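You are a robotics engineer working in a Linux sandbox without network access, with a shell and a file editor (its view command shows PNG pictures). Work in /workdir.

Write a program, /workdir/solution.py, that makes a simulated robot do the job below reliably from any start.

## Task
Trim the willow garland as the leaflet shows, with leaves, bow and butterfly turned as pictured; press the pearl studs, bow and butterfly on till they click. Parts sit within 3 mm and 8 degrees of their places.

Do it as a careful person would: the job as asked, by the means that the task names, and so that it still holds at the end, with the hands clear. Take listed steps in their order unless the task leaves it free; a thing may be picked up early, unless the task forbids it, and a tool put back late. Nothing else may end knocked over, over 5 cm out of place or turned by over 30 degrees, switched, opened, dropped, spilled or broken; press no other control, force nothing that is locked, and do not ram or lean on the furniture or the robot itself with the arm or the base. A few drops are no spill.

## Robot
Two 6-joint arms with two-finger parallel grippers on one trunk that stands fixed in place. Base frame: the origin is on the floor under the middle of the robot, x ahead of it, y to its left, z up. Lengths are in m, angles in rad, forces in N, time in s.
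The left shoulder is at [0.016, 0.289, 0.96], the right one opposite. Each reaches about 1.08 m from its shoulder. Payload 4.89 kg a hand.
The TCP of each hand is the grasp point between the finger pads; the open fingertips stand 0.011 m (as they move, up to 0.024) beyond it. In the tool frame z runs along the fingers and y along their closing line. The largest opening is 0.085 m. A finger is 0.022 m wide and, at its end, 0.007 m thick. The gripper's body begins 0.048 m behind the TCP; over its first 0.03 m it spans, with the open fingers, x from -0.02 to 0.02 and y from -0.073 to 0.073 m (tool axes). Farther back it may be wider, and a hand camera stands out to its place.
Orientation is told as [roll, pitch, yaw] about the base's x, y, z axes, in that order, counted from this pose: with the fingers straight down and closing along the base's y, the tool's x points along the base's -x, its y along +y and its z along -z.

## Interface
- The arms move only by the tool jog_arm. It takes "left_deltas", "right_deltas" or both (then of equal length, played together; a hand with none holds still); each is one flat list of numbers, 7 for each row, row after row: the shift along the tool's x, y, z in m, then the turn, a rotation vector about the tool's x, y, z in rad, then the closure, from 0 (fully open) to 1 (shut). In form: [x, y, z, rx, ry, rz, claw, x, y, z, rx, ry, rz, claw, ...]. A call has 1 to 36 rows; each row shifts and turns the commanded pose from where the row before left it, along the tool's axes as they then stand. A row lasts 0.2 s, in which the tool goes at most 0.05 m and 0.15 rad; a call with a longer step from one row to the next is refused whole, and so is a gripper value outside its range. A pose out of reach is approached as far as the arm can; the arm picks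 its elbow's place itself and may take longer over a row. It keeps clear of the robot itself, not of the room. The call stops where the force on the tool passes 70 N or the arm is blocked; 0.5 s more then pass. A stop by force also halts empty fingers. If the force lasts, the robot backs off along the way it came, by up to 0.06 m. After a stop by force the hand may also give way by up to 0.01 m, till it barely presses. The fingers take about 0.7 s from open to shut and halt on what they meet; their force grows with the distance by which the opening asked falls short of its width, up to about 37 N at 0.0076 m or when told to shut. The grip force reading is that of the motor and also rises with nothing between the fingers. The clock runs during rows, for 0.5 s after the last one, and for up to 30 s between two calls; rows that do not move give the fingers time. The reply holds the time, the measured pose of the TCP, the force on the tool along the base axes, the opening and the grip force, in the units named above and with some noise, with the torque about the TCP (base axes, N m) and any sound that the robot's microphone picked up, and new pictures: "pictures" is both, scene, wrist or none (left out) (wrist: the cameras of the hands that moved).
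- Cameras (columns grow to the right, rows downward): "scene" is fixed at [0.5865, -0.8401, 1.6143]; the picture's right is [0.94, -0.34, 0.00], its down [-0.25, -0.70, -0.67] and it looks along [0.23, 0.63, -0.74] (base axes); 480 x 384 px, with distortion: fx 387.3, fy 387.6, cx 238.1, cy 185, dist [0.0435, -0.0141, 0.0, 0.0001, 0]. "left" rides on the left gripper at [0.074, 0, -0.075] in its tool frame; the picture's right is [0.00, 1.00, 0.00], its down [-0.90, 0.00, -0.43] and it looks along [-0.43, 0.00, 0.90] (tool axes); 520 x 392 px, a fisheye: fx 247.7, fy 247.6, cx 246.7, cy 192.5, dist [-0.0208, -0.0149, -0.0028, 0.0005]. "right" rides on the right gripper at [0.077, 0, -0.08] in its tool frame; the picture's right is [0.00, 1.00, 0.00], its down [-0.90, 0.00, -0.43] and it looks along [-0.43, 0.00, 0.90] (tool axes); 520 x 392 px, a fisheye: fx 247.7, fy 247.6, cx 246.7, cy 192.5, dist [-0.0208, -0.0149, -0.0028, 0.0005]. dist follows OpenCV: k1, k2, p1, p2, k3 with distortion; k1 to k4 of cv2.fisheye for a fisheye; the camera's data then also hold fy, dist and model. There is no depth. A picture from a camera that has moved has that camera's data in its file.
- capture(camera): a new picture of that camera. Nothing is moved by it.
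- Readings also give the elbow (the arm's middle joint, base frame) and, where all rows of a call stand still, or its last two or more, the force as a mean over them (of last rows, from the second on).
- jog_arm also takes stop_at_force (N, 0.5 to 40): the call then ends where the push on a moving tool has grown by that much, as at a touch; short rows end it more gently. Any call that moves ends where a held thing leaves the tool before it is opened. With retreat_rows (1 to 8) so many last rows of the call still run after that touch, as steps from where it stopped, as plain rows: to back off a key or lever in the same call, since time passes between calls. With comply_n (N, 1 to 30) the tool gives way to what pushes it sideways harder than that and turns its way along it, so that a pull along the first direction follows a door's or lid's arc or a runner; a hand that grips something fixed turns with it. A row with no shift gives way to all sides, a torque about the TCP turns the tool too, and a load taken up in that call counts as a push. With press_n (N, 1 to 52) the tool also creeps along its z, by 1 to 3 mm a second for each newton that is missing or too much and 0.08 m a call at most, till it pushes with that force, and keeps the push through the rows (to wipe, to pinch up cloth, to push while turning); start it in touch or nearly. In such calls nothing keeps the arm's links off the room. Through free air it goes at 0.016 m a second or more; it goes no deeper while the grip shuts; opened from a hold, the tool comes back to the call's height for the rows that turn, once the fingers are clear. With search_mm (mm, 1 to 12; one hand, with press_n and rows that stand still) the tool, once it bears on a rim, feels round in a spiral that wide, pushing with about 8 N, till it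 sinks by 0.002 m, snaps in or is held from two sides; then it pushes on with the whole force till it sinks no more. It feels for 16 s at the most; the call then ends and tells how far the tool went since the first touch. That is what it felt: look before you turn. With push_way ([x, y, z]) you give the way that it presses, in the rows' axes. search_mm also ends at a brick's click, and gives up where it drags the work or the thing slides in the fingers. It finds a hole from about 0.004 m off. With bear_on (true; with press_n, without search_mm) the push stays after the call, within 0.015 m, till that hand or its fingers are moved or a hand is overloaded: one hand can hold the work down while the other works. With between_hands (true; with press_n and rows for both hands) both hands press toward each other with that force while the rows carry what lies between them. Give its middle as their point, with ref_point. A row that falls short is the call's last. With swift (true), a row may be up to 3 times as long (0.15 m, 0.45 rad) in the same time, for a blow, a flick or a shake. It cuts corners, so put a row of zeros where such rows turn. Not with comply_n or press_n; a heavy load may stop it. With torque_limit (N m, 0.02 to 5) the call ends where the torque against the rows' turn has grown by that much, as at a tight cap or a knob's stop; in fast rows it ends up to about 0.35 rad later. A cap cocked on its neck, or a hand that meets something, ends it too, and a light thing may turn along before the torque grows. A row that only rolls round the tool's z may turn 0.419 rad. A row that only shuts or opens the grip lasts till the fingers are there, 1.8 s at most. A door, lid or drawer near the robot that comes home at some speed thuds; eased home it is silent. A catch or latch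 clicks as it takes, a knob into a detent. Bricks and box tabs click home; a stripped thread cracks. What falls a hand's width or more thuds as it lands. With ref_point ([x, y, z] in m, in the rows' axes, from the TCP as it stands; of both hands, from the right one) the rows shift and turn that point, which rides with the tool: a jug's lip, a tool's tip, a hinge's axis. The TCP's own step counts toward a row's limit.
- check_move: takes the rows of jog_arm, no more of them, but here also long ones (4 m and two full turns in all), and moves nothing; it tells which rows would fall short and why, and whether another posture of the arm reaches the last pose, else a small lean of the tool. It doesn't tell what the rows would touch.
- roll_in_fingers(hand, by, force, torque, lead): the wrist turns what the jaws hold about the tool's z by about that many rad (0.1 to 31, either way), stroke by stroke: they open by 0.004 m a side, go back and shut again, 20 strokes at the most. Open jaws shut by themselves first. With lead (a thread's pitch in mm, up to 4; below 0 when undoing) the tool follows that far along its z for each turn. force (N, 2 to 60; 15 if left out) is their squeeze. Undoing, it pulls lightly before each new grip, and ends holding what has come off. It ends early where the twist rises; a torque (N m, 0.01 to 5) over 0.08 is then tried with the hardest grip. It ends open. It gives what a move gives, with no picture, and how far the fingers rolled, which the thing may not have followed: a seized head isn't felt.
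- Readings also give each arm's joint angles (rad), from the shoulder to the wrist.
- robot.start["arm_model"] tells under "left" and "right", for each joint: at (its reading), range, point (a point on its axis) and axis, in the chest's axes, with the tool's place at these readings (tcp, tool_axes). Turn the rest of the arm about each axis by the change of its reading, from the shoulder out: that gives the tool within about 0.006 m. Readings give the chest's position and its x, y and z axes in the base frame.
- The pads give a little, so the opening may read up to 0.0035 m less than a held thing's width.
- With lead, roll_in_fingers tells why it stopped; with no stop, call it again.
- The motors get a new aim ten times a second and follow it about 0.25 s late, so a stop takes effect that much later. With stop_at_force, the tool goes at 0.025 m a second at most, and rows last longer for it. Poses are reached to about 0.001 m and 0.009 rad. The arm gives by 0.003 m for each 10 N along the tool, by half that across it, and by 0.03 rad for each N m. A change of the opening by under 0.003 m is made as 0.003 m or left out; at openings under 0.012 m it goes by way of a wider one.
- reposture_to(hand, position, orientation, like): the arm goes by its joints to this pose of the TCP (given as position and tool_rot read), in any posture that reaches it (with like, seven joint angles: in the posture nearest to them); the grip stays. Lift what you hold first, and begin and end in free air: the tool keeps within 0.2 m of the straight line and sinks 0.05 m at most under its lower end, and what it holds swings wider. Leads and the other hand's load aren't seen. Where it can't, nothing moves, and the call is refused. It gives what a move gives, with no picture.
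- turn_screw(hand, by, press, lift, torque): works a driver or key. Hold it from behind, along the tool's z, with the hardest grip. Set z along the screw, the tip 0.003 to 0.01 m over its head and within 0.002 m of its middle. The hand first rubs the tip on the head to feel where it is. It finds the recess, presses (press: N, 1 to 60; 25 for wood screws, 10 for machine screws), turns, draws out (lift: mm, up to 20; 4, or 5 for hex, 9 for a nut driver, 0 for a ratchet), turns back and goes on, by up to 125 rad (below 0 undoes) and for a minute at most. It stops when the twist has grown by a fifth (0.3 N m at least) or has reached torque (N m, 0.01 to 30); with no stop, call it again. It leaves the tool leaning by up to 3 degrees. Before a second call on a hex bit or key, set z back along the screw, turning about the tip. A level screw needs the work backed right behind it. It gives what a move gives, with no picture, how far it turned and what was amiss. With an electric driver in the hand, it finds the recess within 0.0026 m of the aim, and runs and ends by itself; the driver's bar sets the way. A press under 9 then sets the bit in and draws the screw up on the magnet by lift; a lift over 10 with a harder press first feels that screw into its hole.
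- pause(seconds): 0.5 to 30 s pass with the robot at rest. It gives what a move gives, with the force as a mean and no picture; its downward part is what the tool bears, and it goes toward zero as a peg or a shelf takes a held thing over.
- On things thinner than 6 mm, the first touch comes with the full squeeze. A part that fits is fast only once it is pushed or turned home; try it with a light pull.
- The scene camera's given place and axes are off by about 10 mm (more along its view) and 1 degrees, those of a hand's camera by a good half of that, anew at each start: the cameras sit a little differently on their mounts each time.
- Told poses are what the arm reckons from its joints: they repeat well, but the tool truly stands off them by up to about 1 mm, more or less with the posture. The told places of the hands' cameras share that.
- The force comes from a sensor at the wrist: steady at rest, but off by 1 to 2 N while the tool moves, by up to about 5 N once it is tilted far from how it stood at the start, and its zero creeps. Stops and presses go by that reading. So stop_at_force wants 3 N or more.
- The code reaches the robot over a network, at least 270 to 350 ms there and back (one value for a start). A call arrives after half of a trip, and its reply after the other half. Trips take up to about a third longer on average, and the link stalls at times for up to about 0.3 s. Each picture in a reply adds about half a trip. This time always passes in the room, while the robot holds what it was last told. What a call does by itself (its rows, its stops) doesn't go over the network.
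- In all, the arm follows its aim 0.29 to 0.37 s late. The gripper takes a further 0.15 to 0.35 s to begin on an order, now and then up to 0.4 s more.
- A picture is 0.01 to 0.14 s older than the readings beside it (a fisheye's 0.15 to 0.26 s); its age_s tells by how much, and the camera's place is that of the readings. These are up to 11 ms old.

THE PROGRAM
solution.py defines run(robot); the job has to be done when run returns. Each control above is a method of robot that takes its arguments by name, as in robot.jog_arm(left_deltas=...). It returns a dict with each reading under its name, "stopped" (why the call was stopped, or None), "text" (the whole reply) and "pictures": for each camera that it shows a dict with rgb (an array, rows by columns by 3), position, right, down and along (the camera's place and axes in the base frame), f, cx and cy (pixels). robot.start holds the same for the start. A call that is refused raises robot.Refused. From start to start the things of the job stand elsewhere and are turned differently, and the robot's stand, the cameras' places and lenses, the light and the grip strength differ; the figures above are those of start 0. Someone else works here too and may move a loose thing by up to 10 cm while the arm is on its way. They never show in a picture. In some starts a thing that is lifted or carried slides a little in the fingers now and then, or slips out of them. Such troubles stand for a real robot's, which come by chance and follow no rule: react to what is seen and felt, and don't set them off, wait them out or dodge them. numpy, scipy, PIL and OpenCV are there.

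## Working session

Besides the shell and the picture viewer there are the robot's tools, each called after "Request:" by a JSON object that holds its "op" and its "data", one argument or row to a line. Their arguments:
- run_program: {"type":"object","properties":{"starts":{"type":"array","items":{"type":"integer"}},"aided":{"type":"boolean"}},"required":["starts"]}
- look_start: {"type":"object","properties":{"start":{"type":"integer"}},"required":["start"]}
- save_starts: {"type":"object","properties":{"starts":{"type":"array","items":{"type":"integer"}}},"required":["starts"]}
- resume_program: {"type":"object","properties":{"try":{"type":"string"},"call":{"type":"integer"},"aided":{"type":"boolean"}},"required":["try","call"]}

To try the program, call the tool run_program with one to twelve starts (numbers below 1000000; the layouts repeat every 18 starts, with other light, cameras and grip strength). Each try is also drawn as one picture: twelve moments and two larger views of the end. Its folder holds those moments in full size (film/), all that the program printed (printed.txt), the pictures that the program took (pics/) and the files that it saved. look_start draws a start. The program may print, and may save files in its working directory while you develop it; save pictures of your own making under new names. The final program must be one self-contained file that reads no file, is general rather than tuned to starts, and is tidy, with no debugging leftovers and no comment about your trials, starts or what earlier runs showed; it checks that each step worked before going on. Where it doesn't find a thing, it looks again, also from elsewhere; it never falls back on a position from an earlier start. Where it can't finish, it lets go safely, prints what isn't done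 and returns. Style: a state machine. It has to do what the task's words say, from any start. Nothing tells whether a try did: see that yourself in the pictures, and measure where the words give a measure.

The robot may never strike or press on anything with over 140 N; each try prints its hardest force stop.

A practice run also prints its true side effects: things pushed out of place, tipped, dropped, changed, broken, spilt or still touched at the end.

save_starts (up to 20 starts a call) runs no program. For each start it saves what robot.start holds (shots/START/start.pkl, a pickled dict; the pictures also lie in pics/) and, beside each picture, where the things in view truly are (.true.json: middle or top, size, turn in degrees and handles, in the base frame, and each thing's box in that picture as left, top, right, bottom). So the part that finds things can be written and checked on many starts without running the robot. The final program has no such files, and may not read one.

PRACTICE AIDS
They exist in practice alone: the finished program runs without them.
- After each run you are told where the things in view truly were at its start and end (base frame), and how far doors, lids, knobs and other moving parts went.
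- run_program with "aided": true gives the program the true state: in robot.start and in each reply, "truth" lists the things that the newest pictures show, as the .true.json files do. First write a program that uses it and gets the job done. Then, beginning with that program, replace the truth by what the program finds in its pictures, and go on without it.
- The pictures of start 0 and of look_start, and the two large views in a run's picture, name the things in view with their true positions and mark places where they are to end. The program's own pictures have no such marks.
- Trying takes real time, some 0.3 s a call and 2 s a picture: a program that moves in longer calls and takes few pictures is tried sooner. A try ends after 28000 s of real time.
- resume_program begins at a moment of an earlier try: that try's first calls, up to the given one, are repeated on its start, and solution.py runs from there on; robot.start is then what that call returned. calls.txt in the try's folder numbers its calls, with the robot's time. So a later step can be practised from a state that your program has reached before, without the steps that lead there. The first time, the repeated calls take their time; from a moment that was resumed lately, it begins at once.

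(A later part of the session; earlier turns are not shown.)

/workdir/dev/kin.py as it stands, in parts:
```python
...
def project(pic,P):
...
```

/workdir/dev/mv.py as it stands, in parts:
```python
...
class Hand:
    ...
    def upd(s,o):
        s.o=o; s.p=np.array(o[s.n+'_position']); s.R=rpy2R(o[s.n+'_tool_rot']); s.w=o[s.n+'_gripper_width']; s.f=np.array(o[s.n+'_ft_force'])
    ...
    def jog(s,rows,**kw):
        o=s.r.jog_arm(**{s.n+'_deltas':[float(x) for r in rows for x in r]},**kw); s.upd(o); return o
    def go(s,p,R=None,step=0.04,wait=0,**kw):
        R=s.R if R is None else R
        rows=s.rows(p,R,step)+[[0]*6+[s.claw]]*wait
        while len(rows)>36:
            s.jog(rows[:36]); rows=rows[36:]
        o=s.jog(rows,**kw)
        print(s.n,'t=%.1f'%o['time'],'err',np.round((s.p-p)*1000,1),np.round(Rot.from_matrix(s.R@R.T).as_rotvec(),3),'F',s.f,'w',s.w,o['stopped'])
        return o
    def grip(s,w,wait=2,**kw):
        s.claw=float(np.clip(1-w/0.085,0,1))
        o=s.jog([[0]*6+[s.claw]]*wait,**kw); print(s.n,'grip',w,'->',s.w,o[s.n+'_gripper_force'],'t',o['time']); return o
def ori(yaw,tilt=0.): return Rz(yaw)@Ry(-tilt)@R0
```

```bash
cd /workdir; ls -R runs | head -100; head -c 2500 runs/002_start0/printed.txt; head -20 runs/002_start0/calls.txt
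```

```text
runs:
002_start0

runs/002_start0:
calls.txt
film
film.png
log.pkl
pics
printed.txt
solution.py

runs/002_start0/film:
00_0s.png
01_7s.png
02_12s.png
03_23s.png
04_28s.png
05_34s.png
06_40s.png
07_47s.png
08_53s.png
09_63s.png
10_68s.png
11_69s.png

runs/002_start0/pics:
000_left.json
000_left.png
000_right.json
000_right.png
000_scene.json
000_scene.png
004_right.json
004_right.png
007_right.json
007_right.png
009_right.json
009_right.png
012_right.json
012_right.png
014_right.json
014_right.png
017_right.json
017_right.png
019_right.json
019_right.png
022_right.json
022_right.png
024_right.json
024_right.png
027_right.json
027_right.png
031_right.json
031_right.png
033_right.json
033_right.png
036_right.json
036_right.png
038_right.json
038_right.png
042_left.json
042_left.png
045_left.json
045_left.png
047_left.json
047_left.png
050_left.json
050_left.png
052_left.json
052_left.png
056_left.json
056_left.png
058_left.json
058_left.png
/workdir/runs/002_start0 ['.link', 'solution.py', 'printed.txt', 'pics'] True 3.13.15 (main, Aug  5 2026, 12:25:43) [GCC 15.3.0]
['Refused', 'start']
right hand would fall short: row 3 (row 3: joint 3 at its end (1 is at the shoulder); short by 0.004 m and 0.0 rad; no clear posture reaches the last pose from here; it does with the tool turned by [0.367, -0.367, 0.0] rad about the base axes)
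every row is in reach
right t=4.2 err [-0.4  0.4  0. ] [-0.004 -0.002 -0.004] F [ 1.4 -0.3 -1.2] w 0.0852 None
time: 4.2
left_position: [0.5484, 0.1162, 1.022]
left_tool_rot: [0.0, 0.0, 0.0]
left_ft_force: [0.2, 0.0, -0.1]
left_mean force: [0.14, 0.01, -0.04]
left_wrist_torque: [0.01, 0.03, 0.01]
left_gripper_width: 0.0852
left_gripper_force: 0.0
left_joint angles: [0.321, 0.199, 0.0, 1.663, 1.862, 1.571, 0.321]
left_elbow: [0.137, 0.3871, 1.377]
right_position: [0.8496, -0.1296, 0.98]
right_tool_rot: [-0.005, -0.501, 0.188]
right_ft_force: [1.4, -0.3, -1.2]
right_mean force: [2.32, -0.19, -1.01]
right_wrist_torque: [0.03, 0.1, 0.03]
right_gripper_width: 0.0852
right_gripper_force: 0.1
right_joint angles: [0.194, 0.67, 0.0, 1.288, 2.459, 1.578, 0.005]
right_elbow: [0.318, -0.3619, 1.2929]
right joints allow a turn about the tool's z of: [2.967, -2.967]
chest position: [-0.0002, 0.0001, 0.9599]
chest axes: [[1.0, 0.0001, 0.0], [-0.0001, 1.0, 0.0], [0.0, 0.0, 1.0]]
taken dict_keys(['stopped', 'text', 'taken', 'truth', 'pictures'])
right t=7.2 err [ 0.1  0.8 -0.7] [0.003 0.001 0.001] F [ 1.5 -0.3 -1.5] w 0.0852 None
right t=9.5 err [0.2 0.3 0.5] [0.003 0.001 0.001] F [ 2.  -0.8 -1.7] w 0.0852 None
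right t=12.3 err [-0.7  0.4 -0.6] [0.003 0.001 0.001] F [ 1.8 -0.9 -2.2] w 0.0852 None
right t=14.8 err [ 0.3 -0.7  0.2] [-0.005  0.     0.   ] F [ 2.1 -0.4 -1.7] w 0.0852 None
right t=17.7 err [-0.5 -0.2  0.4] [ 0.    -0.001  0.004] F [ 1.   0.2 -0.8] w 0.0852 None
right t=20.3 err [ 0.6 -0.1 -0.1] [-0.002  0.002 -0.003] F [0.5 0.  0.5] w 0.0852 None
right t=22.9 err [-0.1  0.1 -0.1] [ 0.002  0.    -0.003] F [ 0.3 -0.2 -0.6] w 0.0852 None
right t=25.5 err [-0.3  0.1 -0.4] [ 0.002 -0.002  0.005] F [ 0.7 -0.1 -0.8] w 0.0852 None
right t=28.4 err [ 0.2 -0.8 -0.4] [-0.     0.001 -0.   ] F [ 1.6 -0.5 -1.4] w 0.0852 None
right t=31.4 err [-0.6  0.4  0.5] [-0.     0.002 -0.001] F [ 0.2  0.5 -0.7] w 0.0852 None
right t=33.8 err [ 0.5 -0.3  0.3] [-0.002 -0.003 -0.002] F [ 0.4 -0.2 -0.4] w 0.0852 None
right t=36.6 err [ 0.1 -0.1  0.4] [-0.002 -0.003 -0.002] F [ 0.7 -0.4 -0.6] w 0.0852 Non1 0.2 s check_move
2 0.6 s check_move
3 4.2 s jog_arm
4 4.6 s capture
5 7.2 s jog_arm
6 7.5 s capture
7 9.5 s jog_arm
8 10.0 s capture
9 12.3 s jog_arm
10 12.7 s capture
11 14.8 s jog_arm
12 15.1 s capture
13 17.7 s jog_arm
14 18.1 s capture
15 20.3 s jog_arm
16 20.6 s capture
17 22.9 s jog_arm
18 23.2 s capture
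19 25.5 s jog_arm
20 25.8 s capture
```

View /workdir/runs/002_start0/film.png

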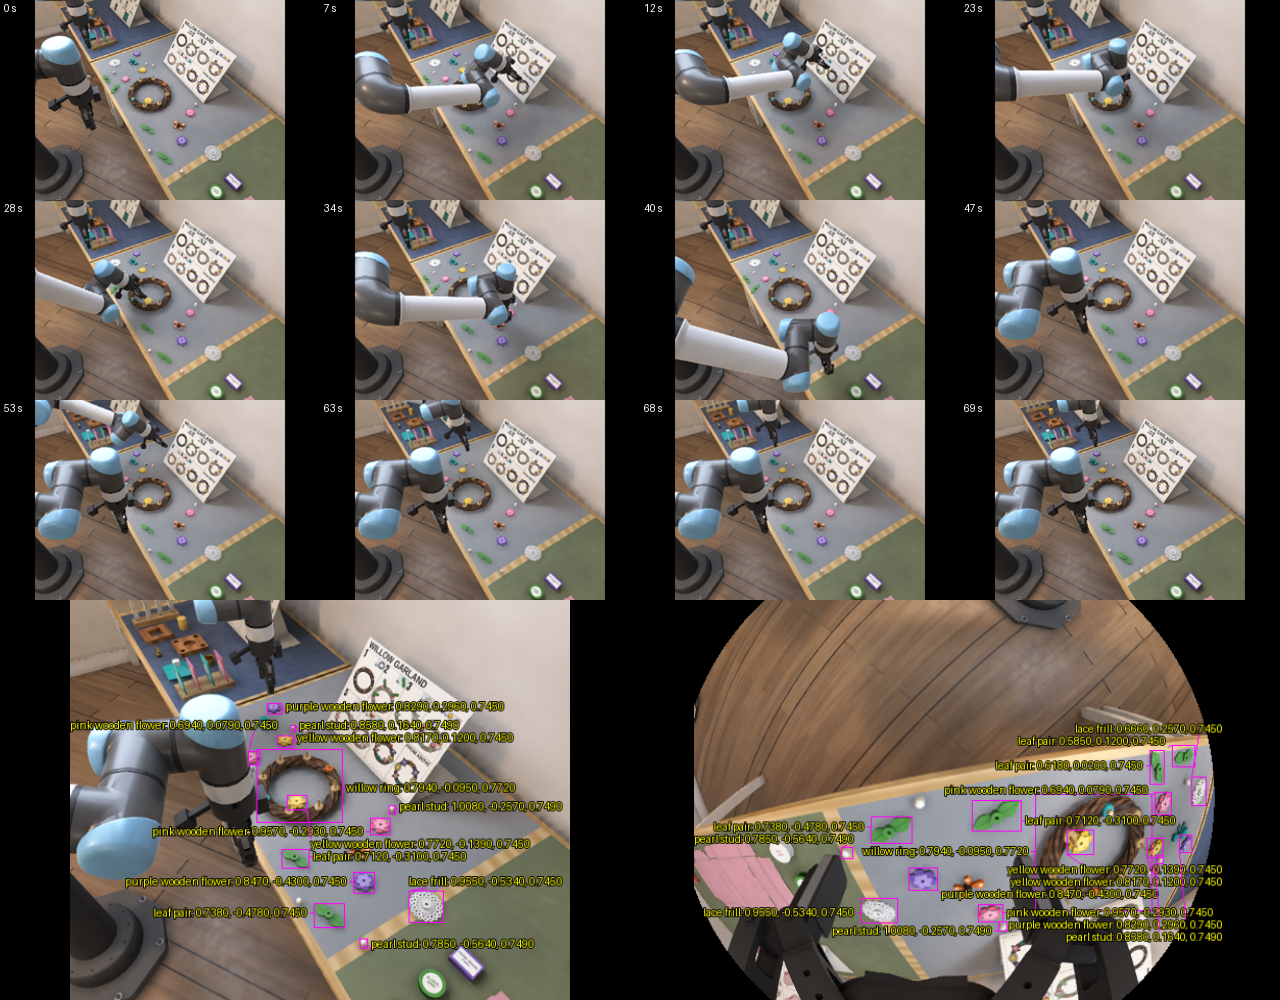

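```bash
cd /workdir; cat > dev/mont.py <<'EOF'
import sys,cv2,numpy as np,glob,os
# usage: mont.py out cols scale [rot] files...
out=sys.argv[1]; cols=int(sys.argv[2]); sc=float(sys.argv[3]); fs=sys.argv[4:]
rot=False; crop=None
if fs[0]=='rot': rot=True; fs=fs[1:]
if fs[0].startswith('crop='): crop=[int(x) for x in fs[0][5:].split(',')]; fs=fs[1:]
ims=[]
for f in fs:
    im=cv2.imread(f)
    if crop: im=im[crop[1]:crop[3],crop[0]:crop[2]]
    if rot: im=im[::-1,::-1]
    im=cv2.resize(im,None,fx=sc,fy=sc,interpolation=cv2.INTER_CUBIC if sc>1 else cv2.INTER_AREA)
    cv2.putText(im,os.path.basename(f)[:-4],(3,14),0,0.5,(0,255,255),1); ims.append(im)
H=max(i.shape[0] for i in ims); W=max(i.shape[1] for i in ims)
ims=[np.pad(i,((0,H-i.shape[0]),(0,W-i.shape[1]),(0,0))) for i in ims]
while len(ims)%cols: ims.append(np.zeros_like(ims[0]))
cv2.imwrite(out,np.vstack([np.hstack(ims[i:i+cols]) for i in range(0,len(ims),cols)]))
EOF
cd runs/002_start0/pics; python3 ../../../dev/mont.py ../../../v/a.png 2 1.8 rot 045_left.png 012_right.png 047_left.png 014_right.png
```

```text
(no output)
```

View /workdir/v/a.png

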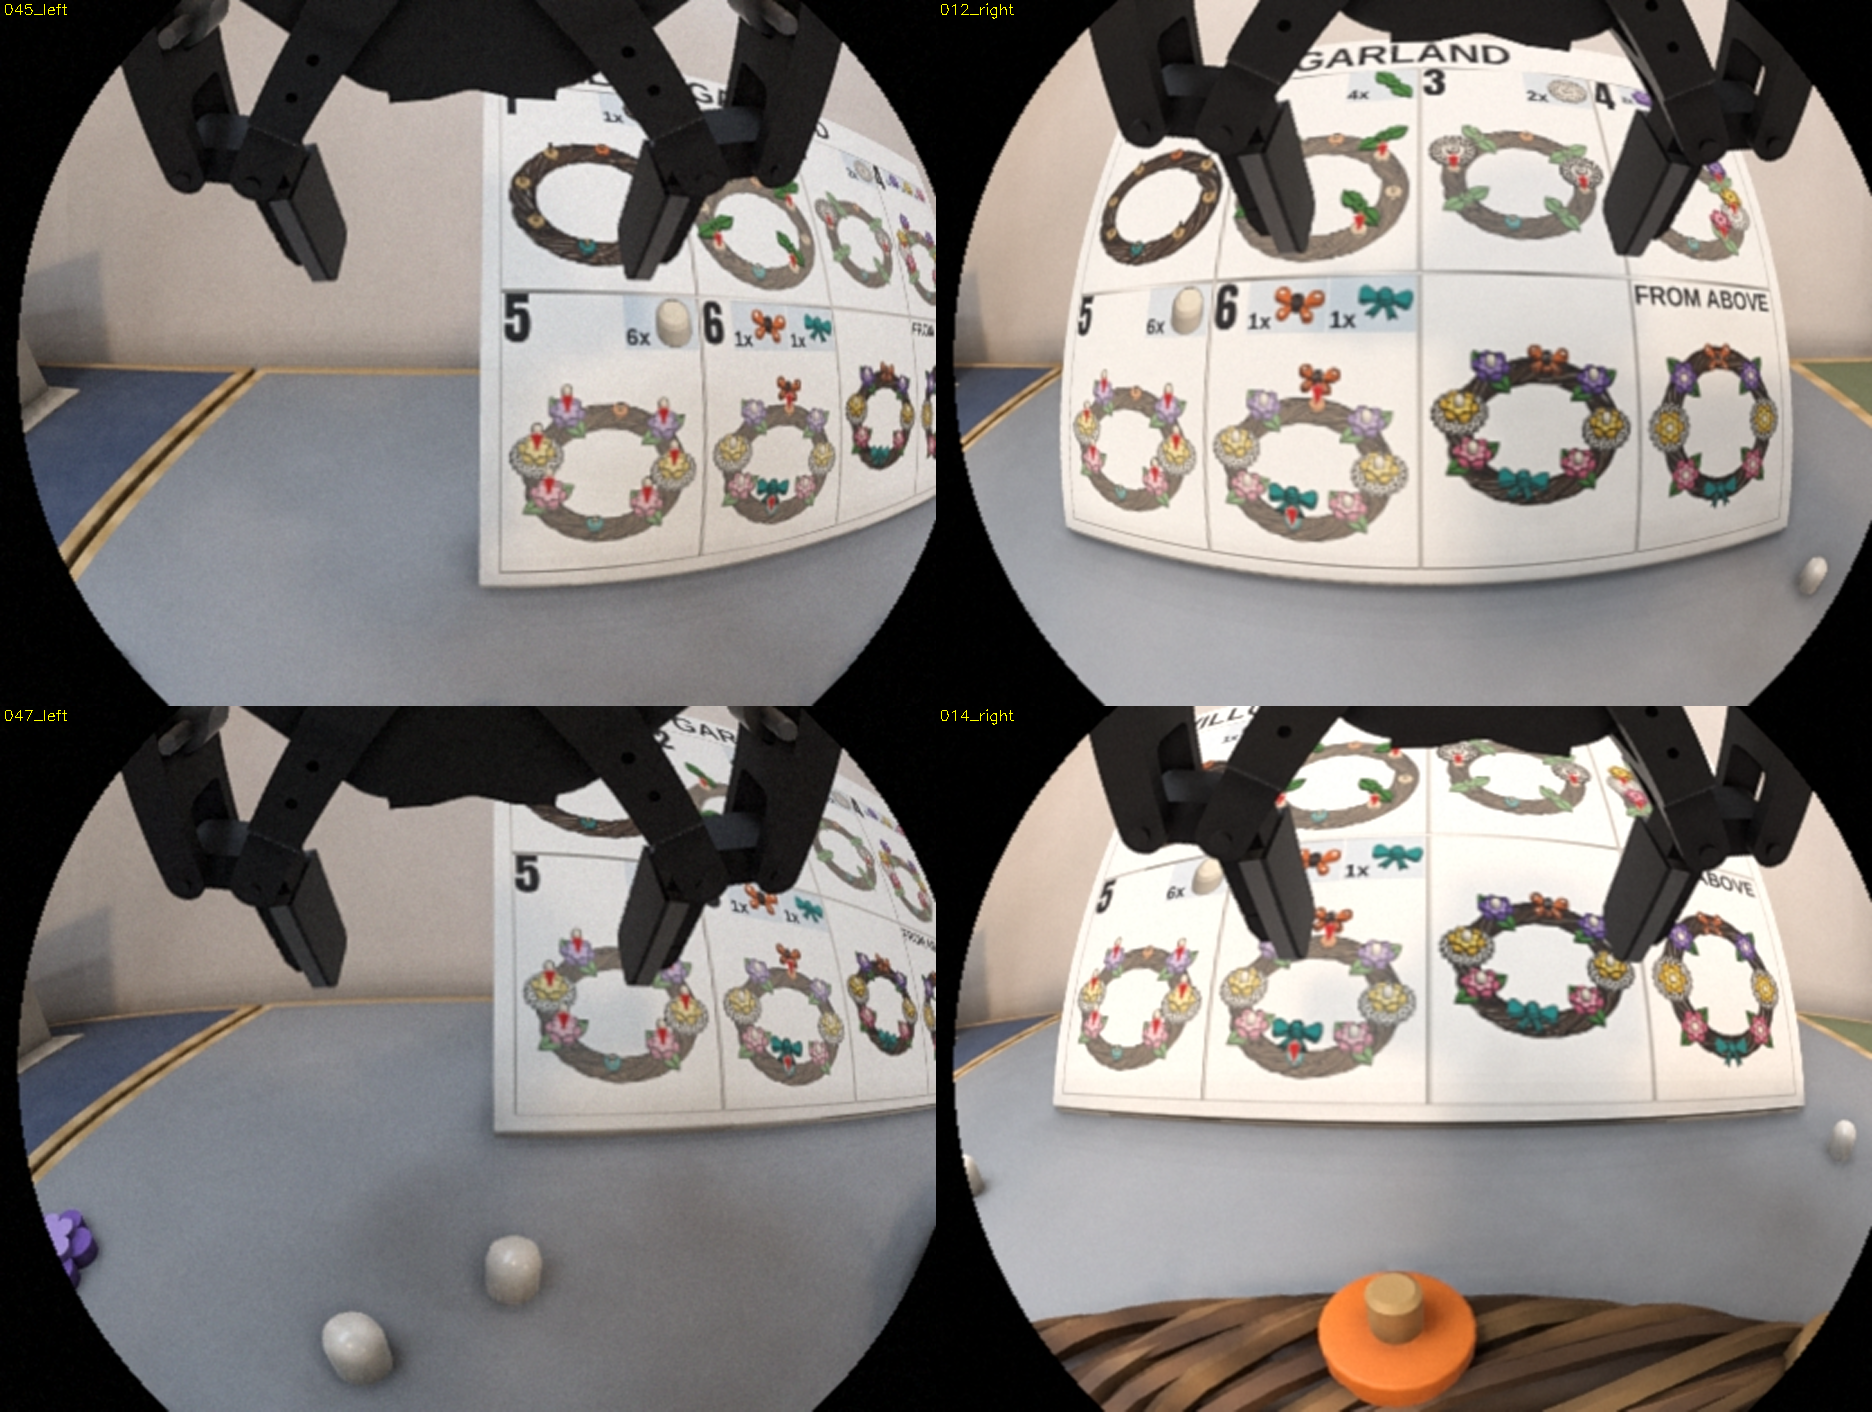

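```bash
cd /workdir; cat > dev/t2.py <<'EOF'
import sys,pickle,json; sys.path.insert(0,'dev')
from kin import *
def load(d,n):
    p=json.load(open(f'{d}/{n}.json')); p['rgb']=cv2.imread(f'{d}/{n}.png')[:,:,::-1].copy(); return p
d='runs/002_start0/pics'
A=np.array([0.9947,0.1912,0.74]);B=np.array([1.076,-0.2367,0.74]);T=np.array([1.1428,0.2193,1.007])
u=(B-A)/np.linalg.norm(B-A); v=T-A; v-=u*(v@u); v/=np.linalg.norm(v)
def rect(n,u0,u1,v0,v1,s):
    p=load(d,n)
    U,V=np.meshgrid(np.arange(u0,u1,s),np.arange(v1,v0,-s))
    uv=project(p,A+U[...,None]*u+V[...,None]*v).astype(np.float32)
    return cv2.remap(p['rgb'],uv[...,0],uv[...,1],cv2.INTER_CUBIC)[:,:,::-1]
a=rect('007_right',0.2,0.46,-0.01,0.16,0.00017); b=rect('009_right',0.2,0.46,-0.01,0.16,0.00017)
cv2.imwrite('v/a.png',a)
a=rect('004_right',-0.02,0.46,-0.01,0.32,0.0004);b=rect('042_left',-0.02,0.46,-0.01,0.32,0.0004)
cv2.imwrite('v/b.png',np.vstack([a[:480],b[:480]]))
EOF
python3 dev/t2.py
```

```text
(no output)
```

View /workdir/v/a.png

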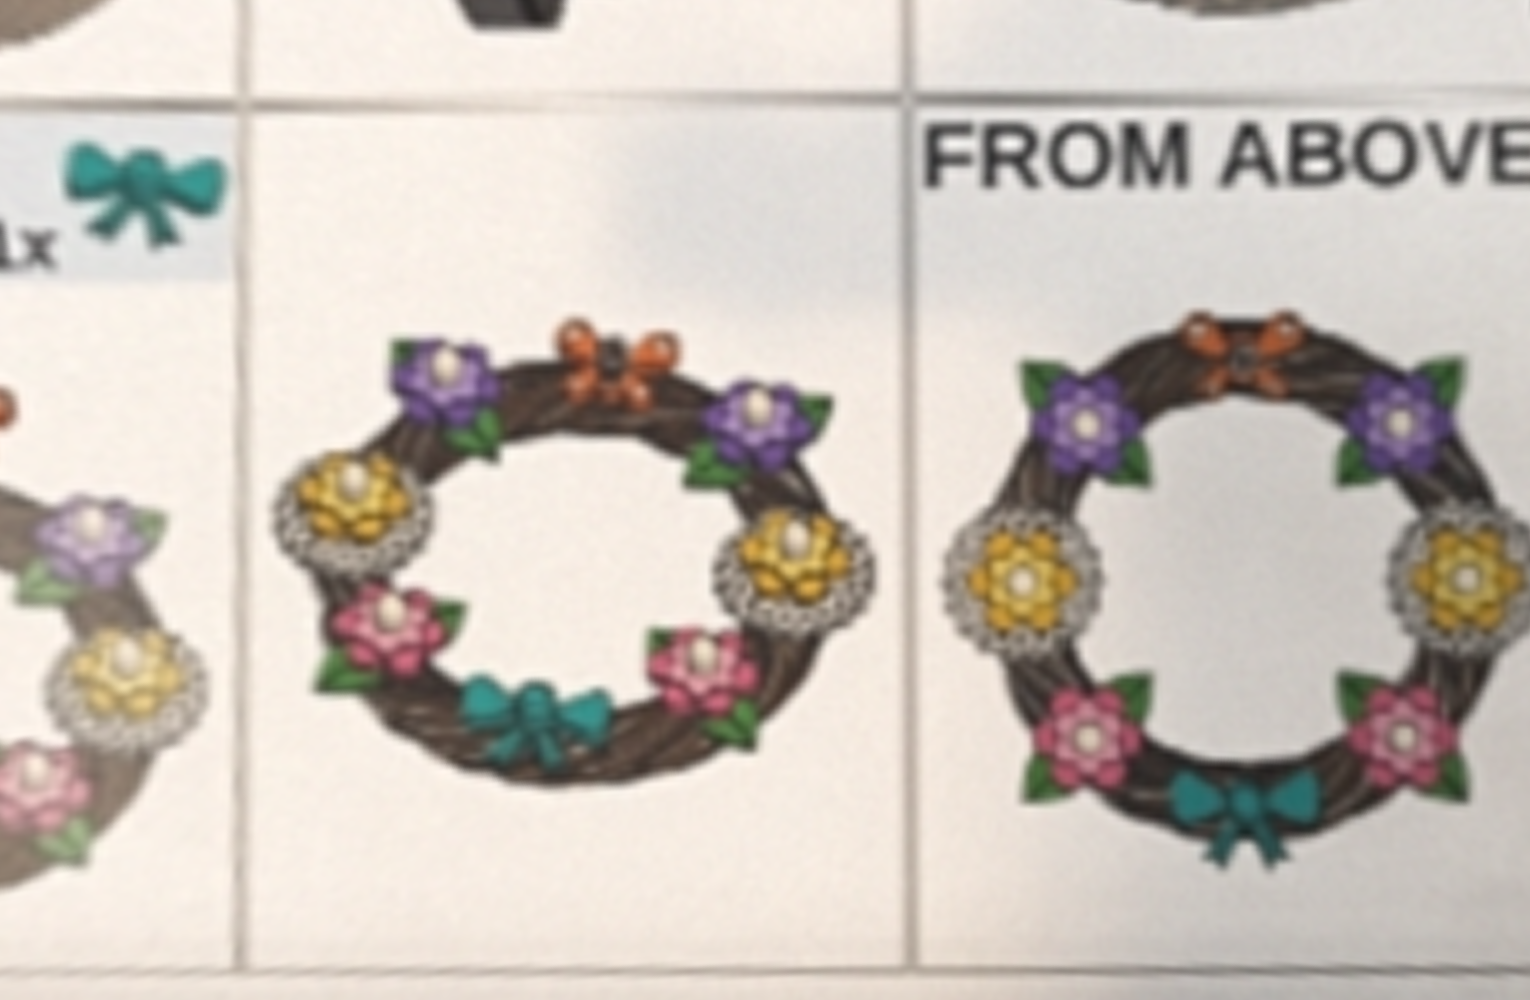

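View /workdir/v/b.png

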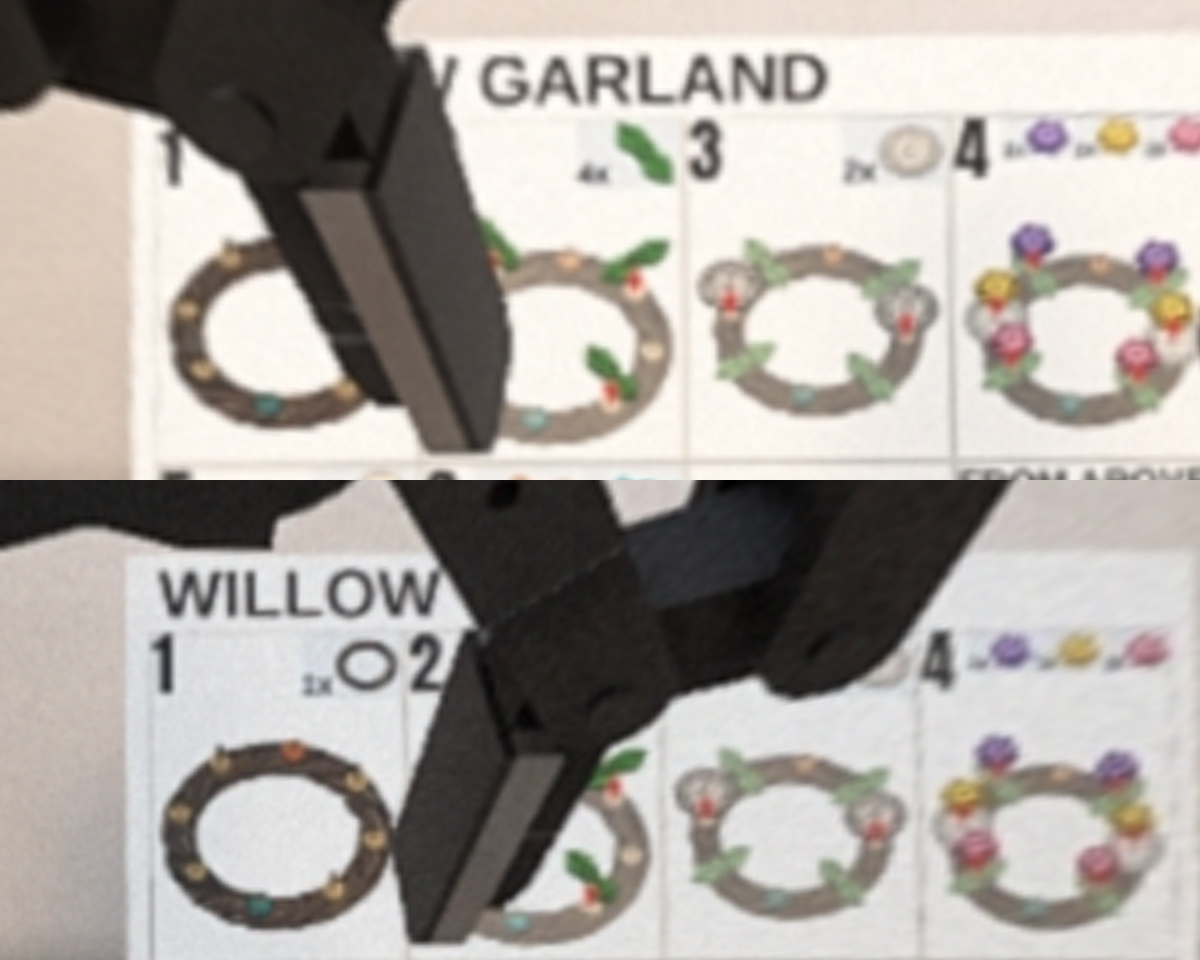

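```bash
cd /workdir/runs/002_start0/pics; python3 ../../../dev/mont.py ../../../v/a.png 2 1.8 019_right.png 022_right.png 024_right.png 027_right.png;  python3 ../../../dev/mont.py ../../../v/b.png 2 1.8 031_right.png 033_right.png 038_right.png 056_left.png
```

```text
(no output)
```

View /workdir/v/a.png

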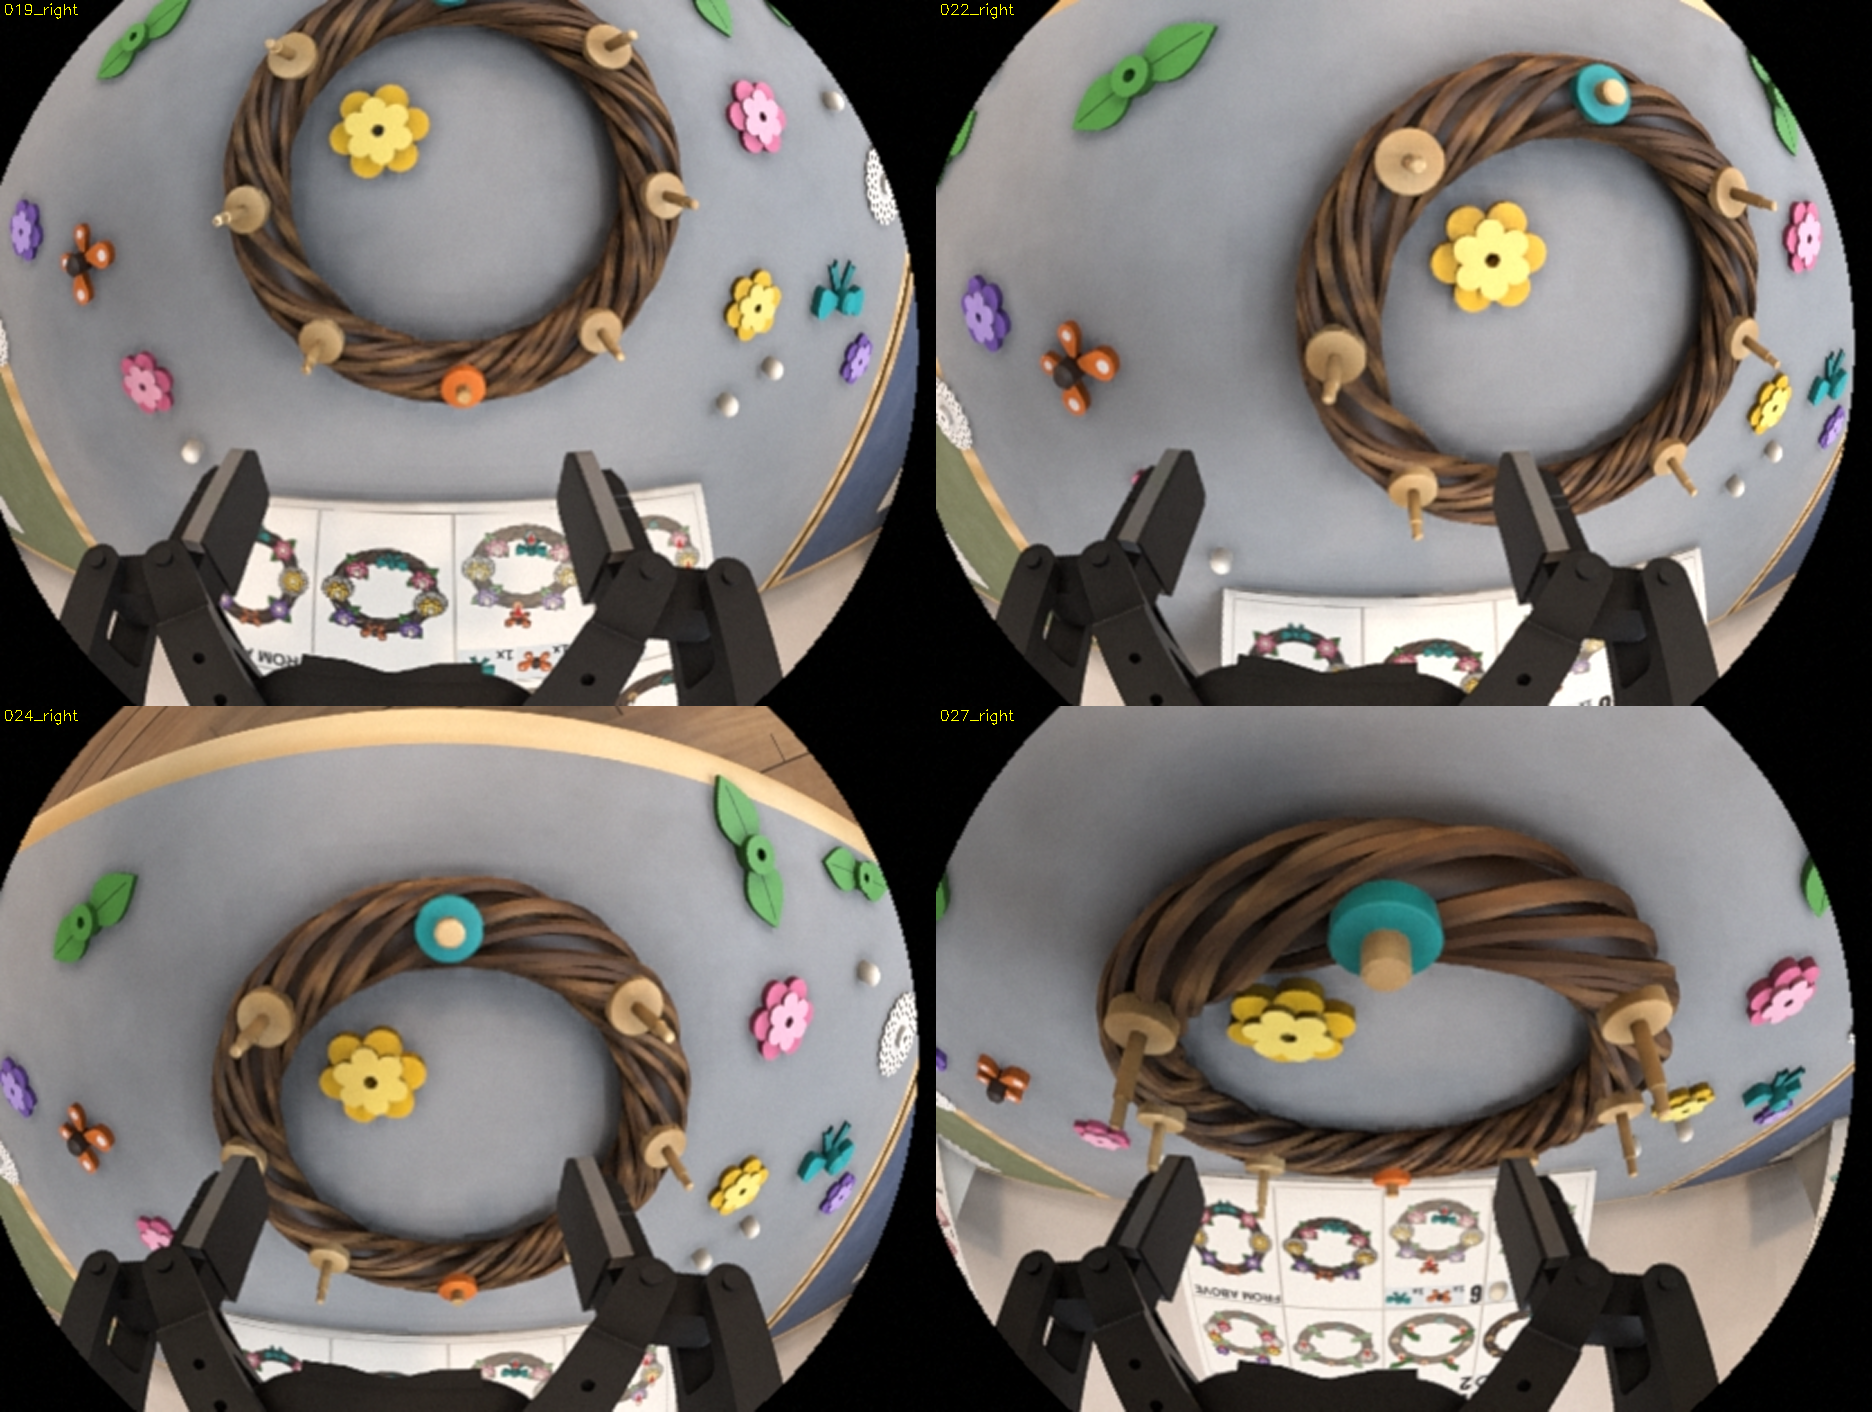

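View /workdir/v/b.png

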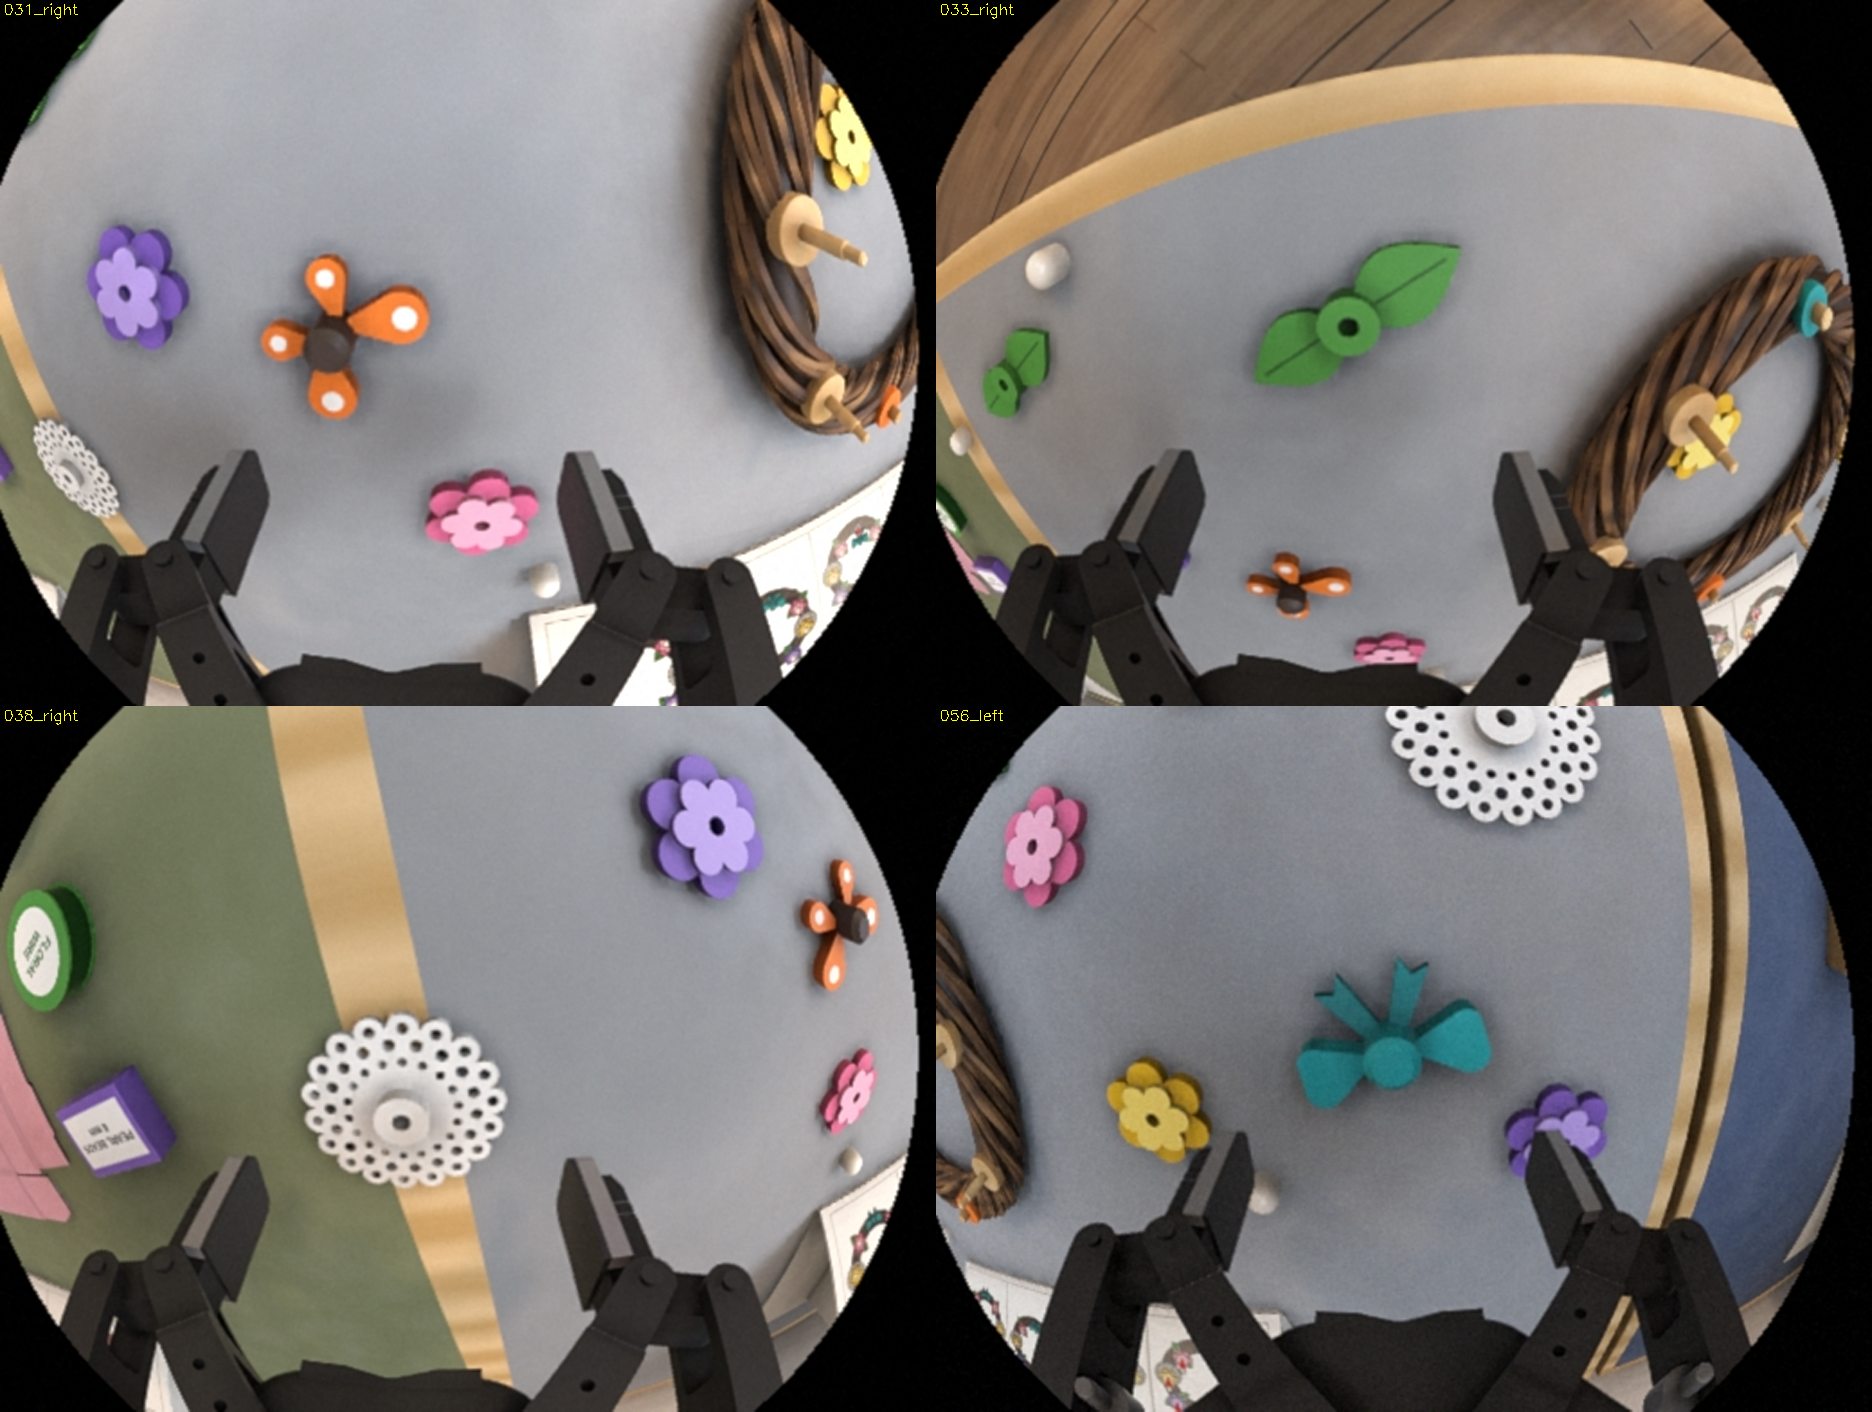

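```bash
cd /workdir; cat > dev/e2.py <<'EOF'
def run(robot):
    R=Hand(robot,'right')
    log=[]
    def rec(tag,o): log.append((tag,o)); pickle.dump(log,open('log.pkl','wb'))
    R.go([0.80,-0.35,0.85],ori(0,0),wait=2)
    for i in range(5): rec('still',robot.pause(seconds=0.5))
    for i in range(3): rec('cap',robot.capture(camera='right'))
    for d in ([0.0003,0,0],[0.0003,0,0],[-0.0003,0,0],[0,0.0003,0],[0,0.0003,0],[0,0,0.02],[0,0,-0.02],[0.04,0,0],[-0.04,0,0],[0,0.04,0],[0,-0.04,0],[0,0,0.02],[0,0,-0.02]):
        rec(('mv',d),R.jog([d+[0,0,0,0]]))
        rec('still',robot.pause(seconds=0.5))
        rec('still',robot.pause(seconds=0.5))
    # fingertip reach against the opening
    R.go([0.80,-0.33,0.775],ori(0,0),wait=2)
    for w in (0.085,0.06,0.04,0.02,0.0):
        R.grip(w)
        rec(('pic',w),robot.capture(camera='right'))
        o=R.jog([[0,0,0.004,0,0,0,R.claw]]*9,stop_at_force=4); rec(('touch',w),o); print(o['stopped'],R.p,R.f)
        o=robot.pause(seconds=0.5); R.upd(o); print('   ',R.p,o['right_mean force'])
        R.go([0.80,-0.33,0.775],ori(0,0),wait=2)
    print(o['text'])
EOF
cat dev/kin.py dev/mv.py dev/e2.py > solution.py
```

```text
(no output)
```

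Request:
{"op": "run_program", "data": {
  "starts": [0]
}}

```text
start 0: the program ran to its end; ended at 103 s after 74 calls; force stops 0; side effects: none; picture: runs/003_start0/film.png
truly, at the start (base frame, m): willow ring middle [0.794, -0.095, 0.772], turned -77.0 degrees; leaf pair middle [0.618, 0.02, 0.745], turned 44.0 degrees; leaf pair middle [0.585, 0.12, 0.745], turned 104.0 degrees; leaf pair middle [0.712, -0.31, 0.745], turned -56.0 degrees; leaf pair middle [0.738, -0.478, 0.745], turned -58.0 degrees; lace frill middle [0.666, 0.257, 0.745], turned -70.0 degrees; lace frill middle [0.955, -0.534, 0.745], turned 158.0 degrees; pink wooden flower middle [0.694, 0.079, 0.745], turned -66.0 degrees; pink wooden flower middle [0.957, -0.293, 0.745], turned 172.0 degrees; yellow wooden flower middle [0.772, -0.139, 0.745], turned -70.0 degrees; yellow wooden flower middle [0.817, 0.12, 0.745], turned 4.0 degrees; purple wooden flower middle [0.847, -0.43, 0.745], turned -43.0 degrees; purple wooden flower middle [0.829, 0.296, 0.745], turned -104.0 degrees; pearl stud middle [0.858, 0.164, 0.749], turned 45.0 degrees; pearl stud middle [1.008, -0.257, 0.749], turned 34.0 degrees; pearl stud middle [0.785, -0.564, 0.749], turned -147.0 degrees
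truly, at the end (base frame, m): willow ring middle [0.794, -0.095, 0.772], turned -77.0 degrees; leaf pair middle [0.618, 0.02, 0.745], turned 44.0 degrees; leaf pair middle [0.585, 0.12, 0.745], turned 104.0 degrees; leaf pair middle [0.712, -0.31, 0.745], turned -56.0 degrees; leaf pair middle [0.738, -0.478, 0.745], turned -58.0 degrees; lace frill middle [0.666, 0.257, 0.745], turned -70.0 degrees; lace frill middle [0.955, -0.534, 0.745], turned 158.0 degrees; pink wooden flower middle [0.694, 0.079, 0.745], turned -66.0 degrees; pink wooden flower middle [0.957, -0.293, 0.745], turned 172.0 degrees; yellow wooden flower middle [0.772, -0.139, 0.745], turned -70.0 degrees; yellow wooden flower middle [0.817, 0.12, 0.745], turned 4.0 degrees; purple wooden flower middle [0.847, -0.43, 0.745], turned -43.0 degrees; purple wooden flower middle [0.829, 0.296, 0.745], turned -104.0 degrees; pearl stud middle [0.858, 0.164, 0.749], turned 45.0 degrees; pearl stud middle [1.008, -0.257, 0.749], turned 34.0 degrees; pearl stud middle [0.785, -0.564, 0.749], turned -147.0 degrees
ot [ 0.7999 -0.3301  0.7509] [ 0.2 -0.2  0.7]
    [ 0.7999 -0.33    0.7509] [0.44, -0.39, -0.08]
right t=73.2 err [-0.3  0.   0.1] [ 0.     0.    -0.002] F [ 0.2  0.  -0.9] w 0.0852 None
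right grip 0.06 -> 0.0604 0.0 t 75.0
stopped in row 6 (right hand): the force on the tool changed by as much as was asked; the commanded pose now lies on the row's line, as far along as the tool got [ 0.7997 -0.3299  0.7587] [0.4 0.  0.5]
    [ 0.7997 -0.3299  0.7587] [0.37, -0.14, -0.25]
right t=80.8 err [ 0.6  0.  -0.3] [-0.007  0.004 -0.002] F [ 0.3  0.2 -0.3] w 0.0604 None
right grip 0.04 -> 0.0404 0.2 t 82.7
stopped in row 6 (right hand): the force on the tool changed by as much as was asked; the commanded pose now lies on the row's line, as far along as the tool got [ 0.8009 -0.3299  0.7626] [ 0.2 -0.1  0.3]
    [ 0.8009 -0.3298  0.7626] [0.4, -0.16, 0.06]
right t=88.3 err [-0.4 -0.2 -0.1] [ 0.002 -0.    -0.002] F [ 0.  -0.3 -0.7] w 0.0404 None
right grip 0.02 -> 0.0204 0.1 t 90.2
stopped in row 5 (right hand): the force on the tool changed by as much as was asked; the commanded pose now lies on the row's line, as far along as the tool got [ 0.7996 -0.33    0.7639] [0.1 0.1 1. ]
    [ 0.7995 -0.33    0.764 ] [0.51, 0.04, 0.16]
right t=95.7 err [ 0.  -0.3  0.3] [ 0.002 -0.    -0.002] F [ 0.1  0.1 -1.1] w 0.0204 None
right grip 0.0 -> 0.0 27.6 t 97.7
stopped in row 5 (right hand): the force on the tool changed by as much as was asked; the commanded pose now lies on the row's line, as far along as the tool got [ 0.8    -0.3303  0.7637] [ 1.  -0.2  0.3]
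    [ 0.8    -0.3303  0.7637] [1.01, -0.31, -0.09]
right t=103.2 err [0.2 0.  0.3] [ 0.002 -0.    -0.002] F [-0.1  0.  -0.9] w 0.0 None
time: 101.5
left_position: [0.5484, 0.1162, 1.0221]
left_tool_rot: [0.0, 0.0, 0.0]
left_ft_force: [0.9, -0.2, -0.6]
left_mean force: [0.94, -0.16, -0.68]
left_wrist_torque: [0.04, 0.11, 0.0]
left_gripper_width: 0.0852
left_gripper_force: 0.1
left_joint angles: [0.321, 0.199, 0.0, 1.663, 1.862, 1.571, 0.321]
left_elbow: [0.1373, 0.3871, 1.3769]
right_position: [0.8, -0.3303, 0.7637]
right_tool_rot: [0.002, 0.0, -0.002]
right_ft_force: [0.9, -0.2, -0.4]
right_mean force: [1.01, -0.31, -0.09]
right_wrist_torque: [0.03, 0.14, 0.01]
right_gripper_width: 0.0
right_gripper_force: 27.5
right_joint angles: [-0.061, 0.85, 0.0, 1.363, 2.213, 1.569, -0.059]
right_elbow: [0.3791, -0.4319, 1.2411]
chest position: [-0.0002, 0.0001, 0.9599]
chest axes: [[1.0, 0.0, 0.0], [0.0, 1.0, 0.0], [0.0, 0.0, 1.0]]
```

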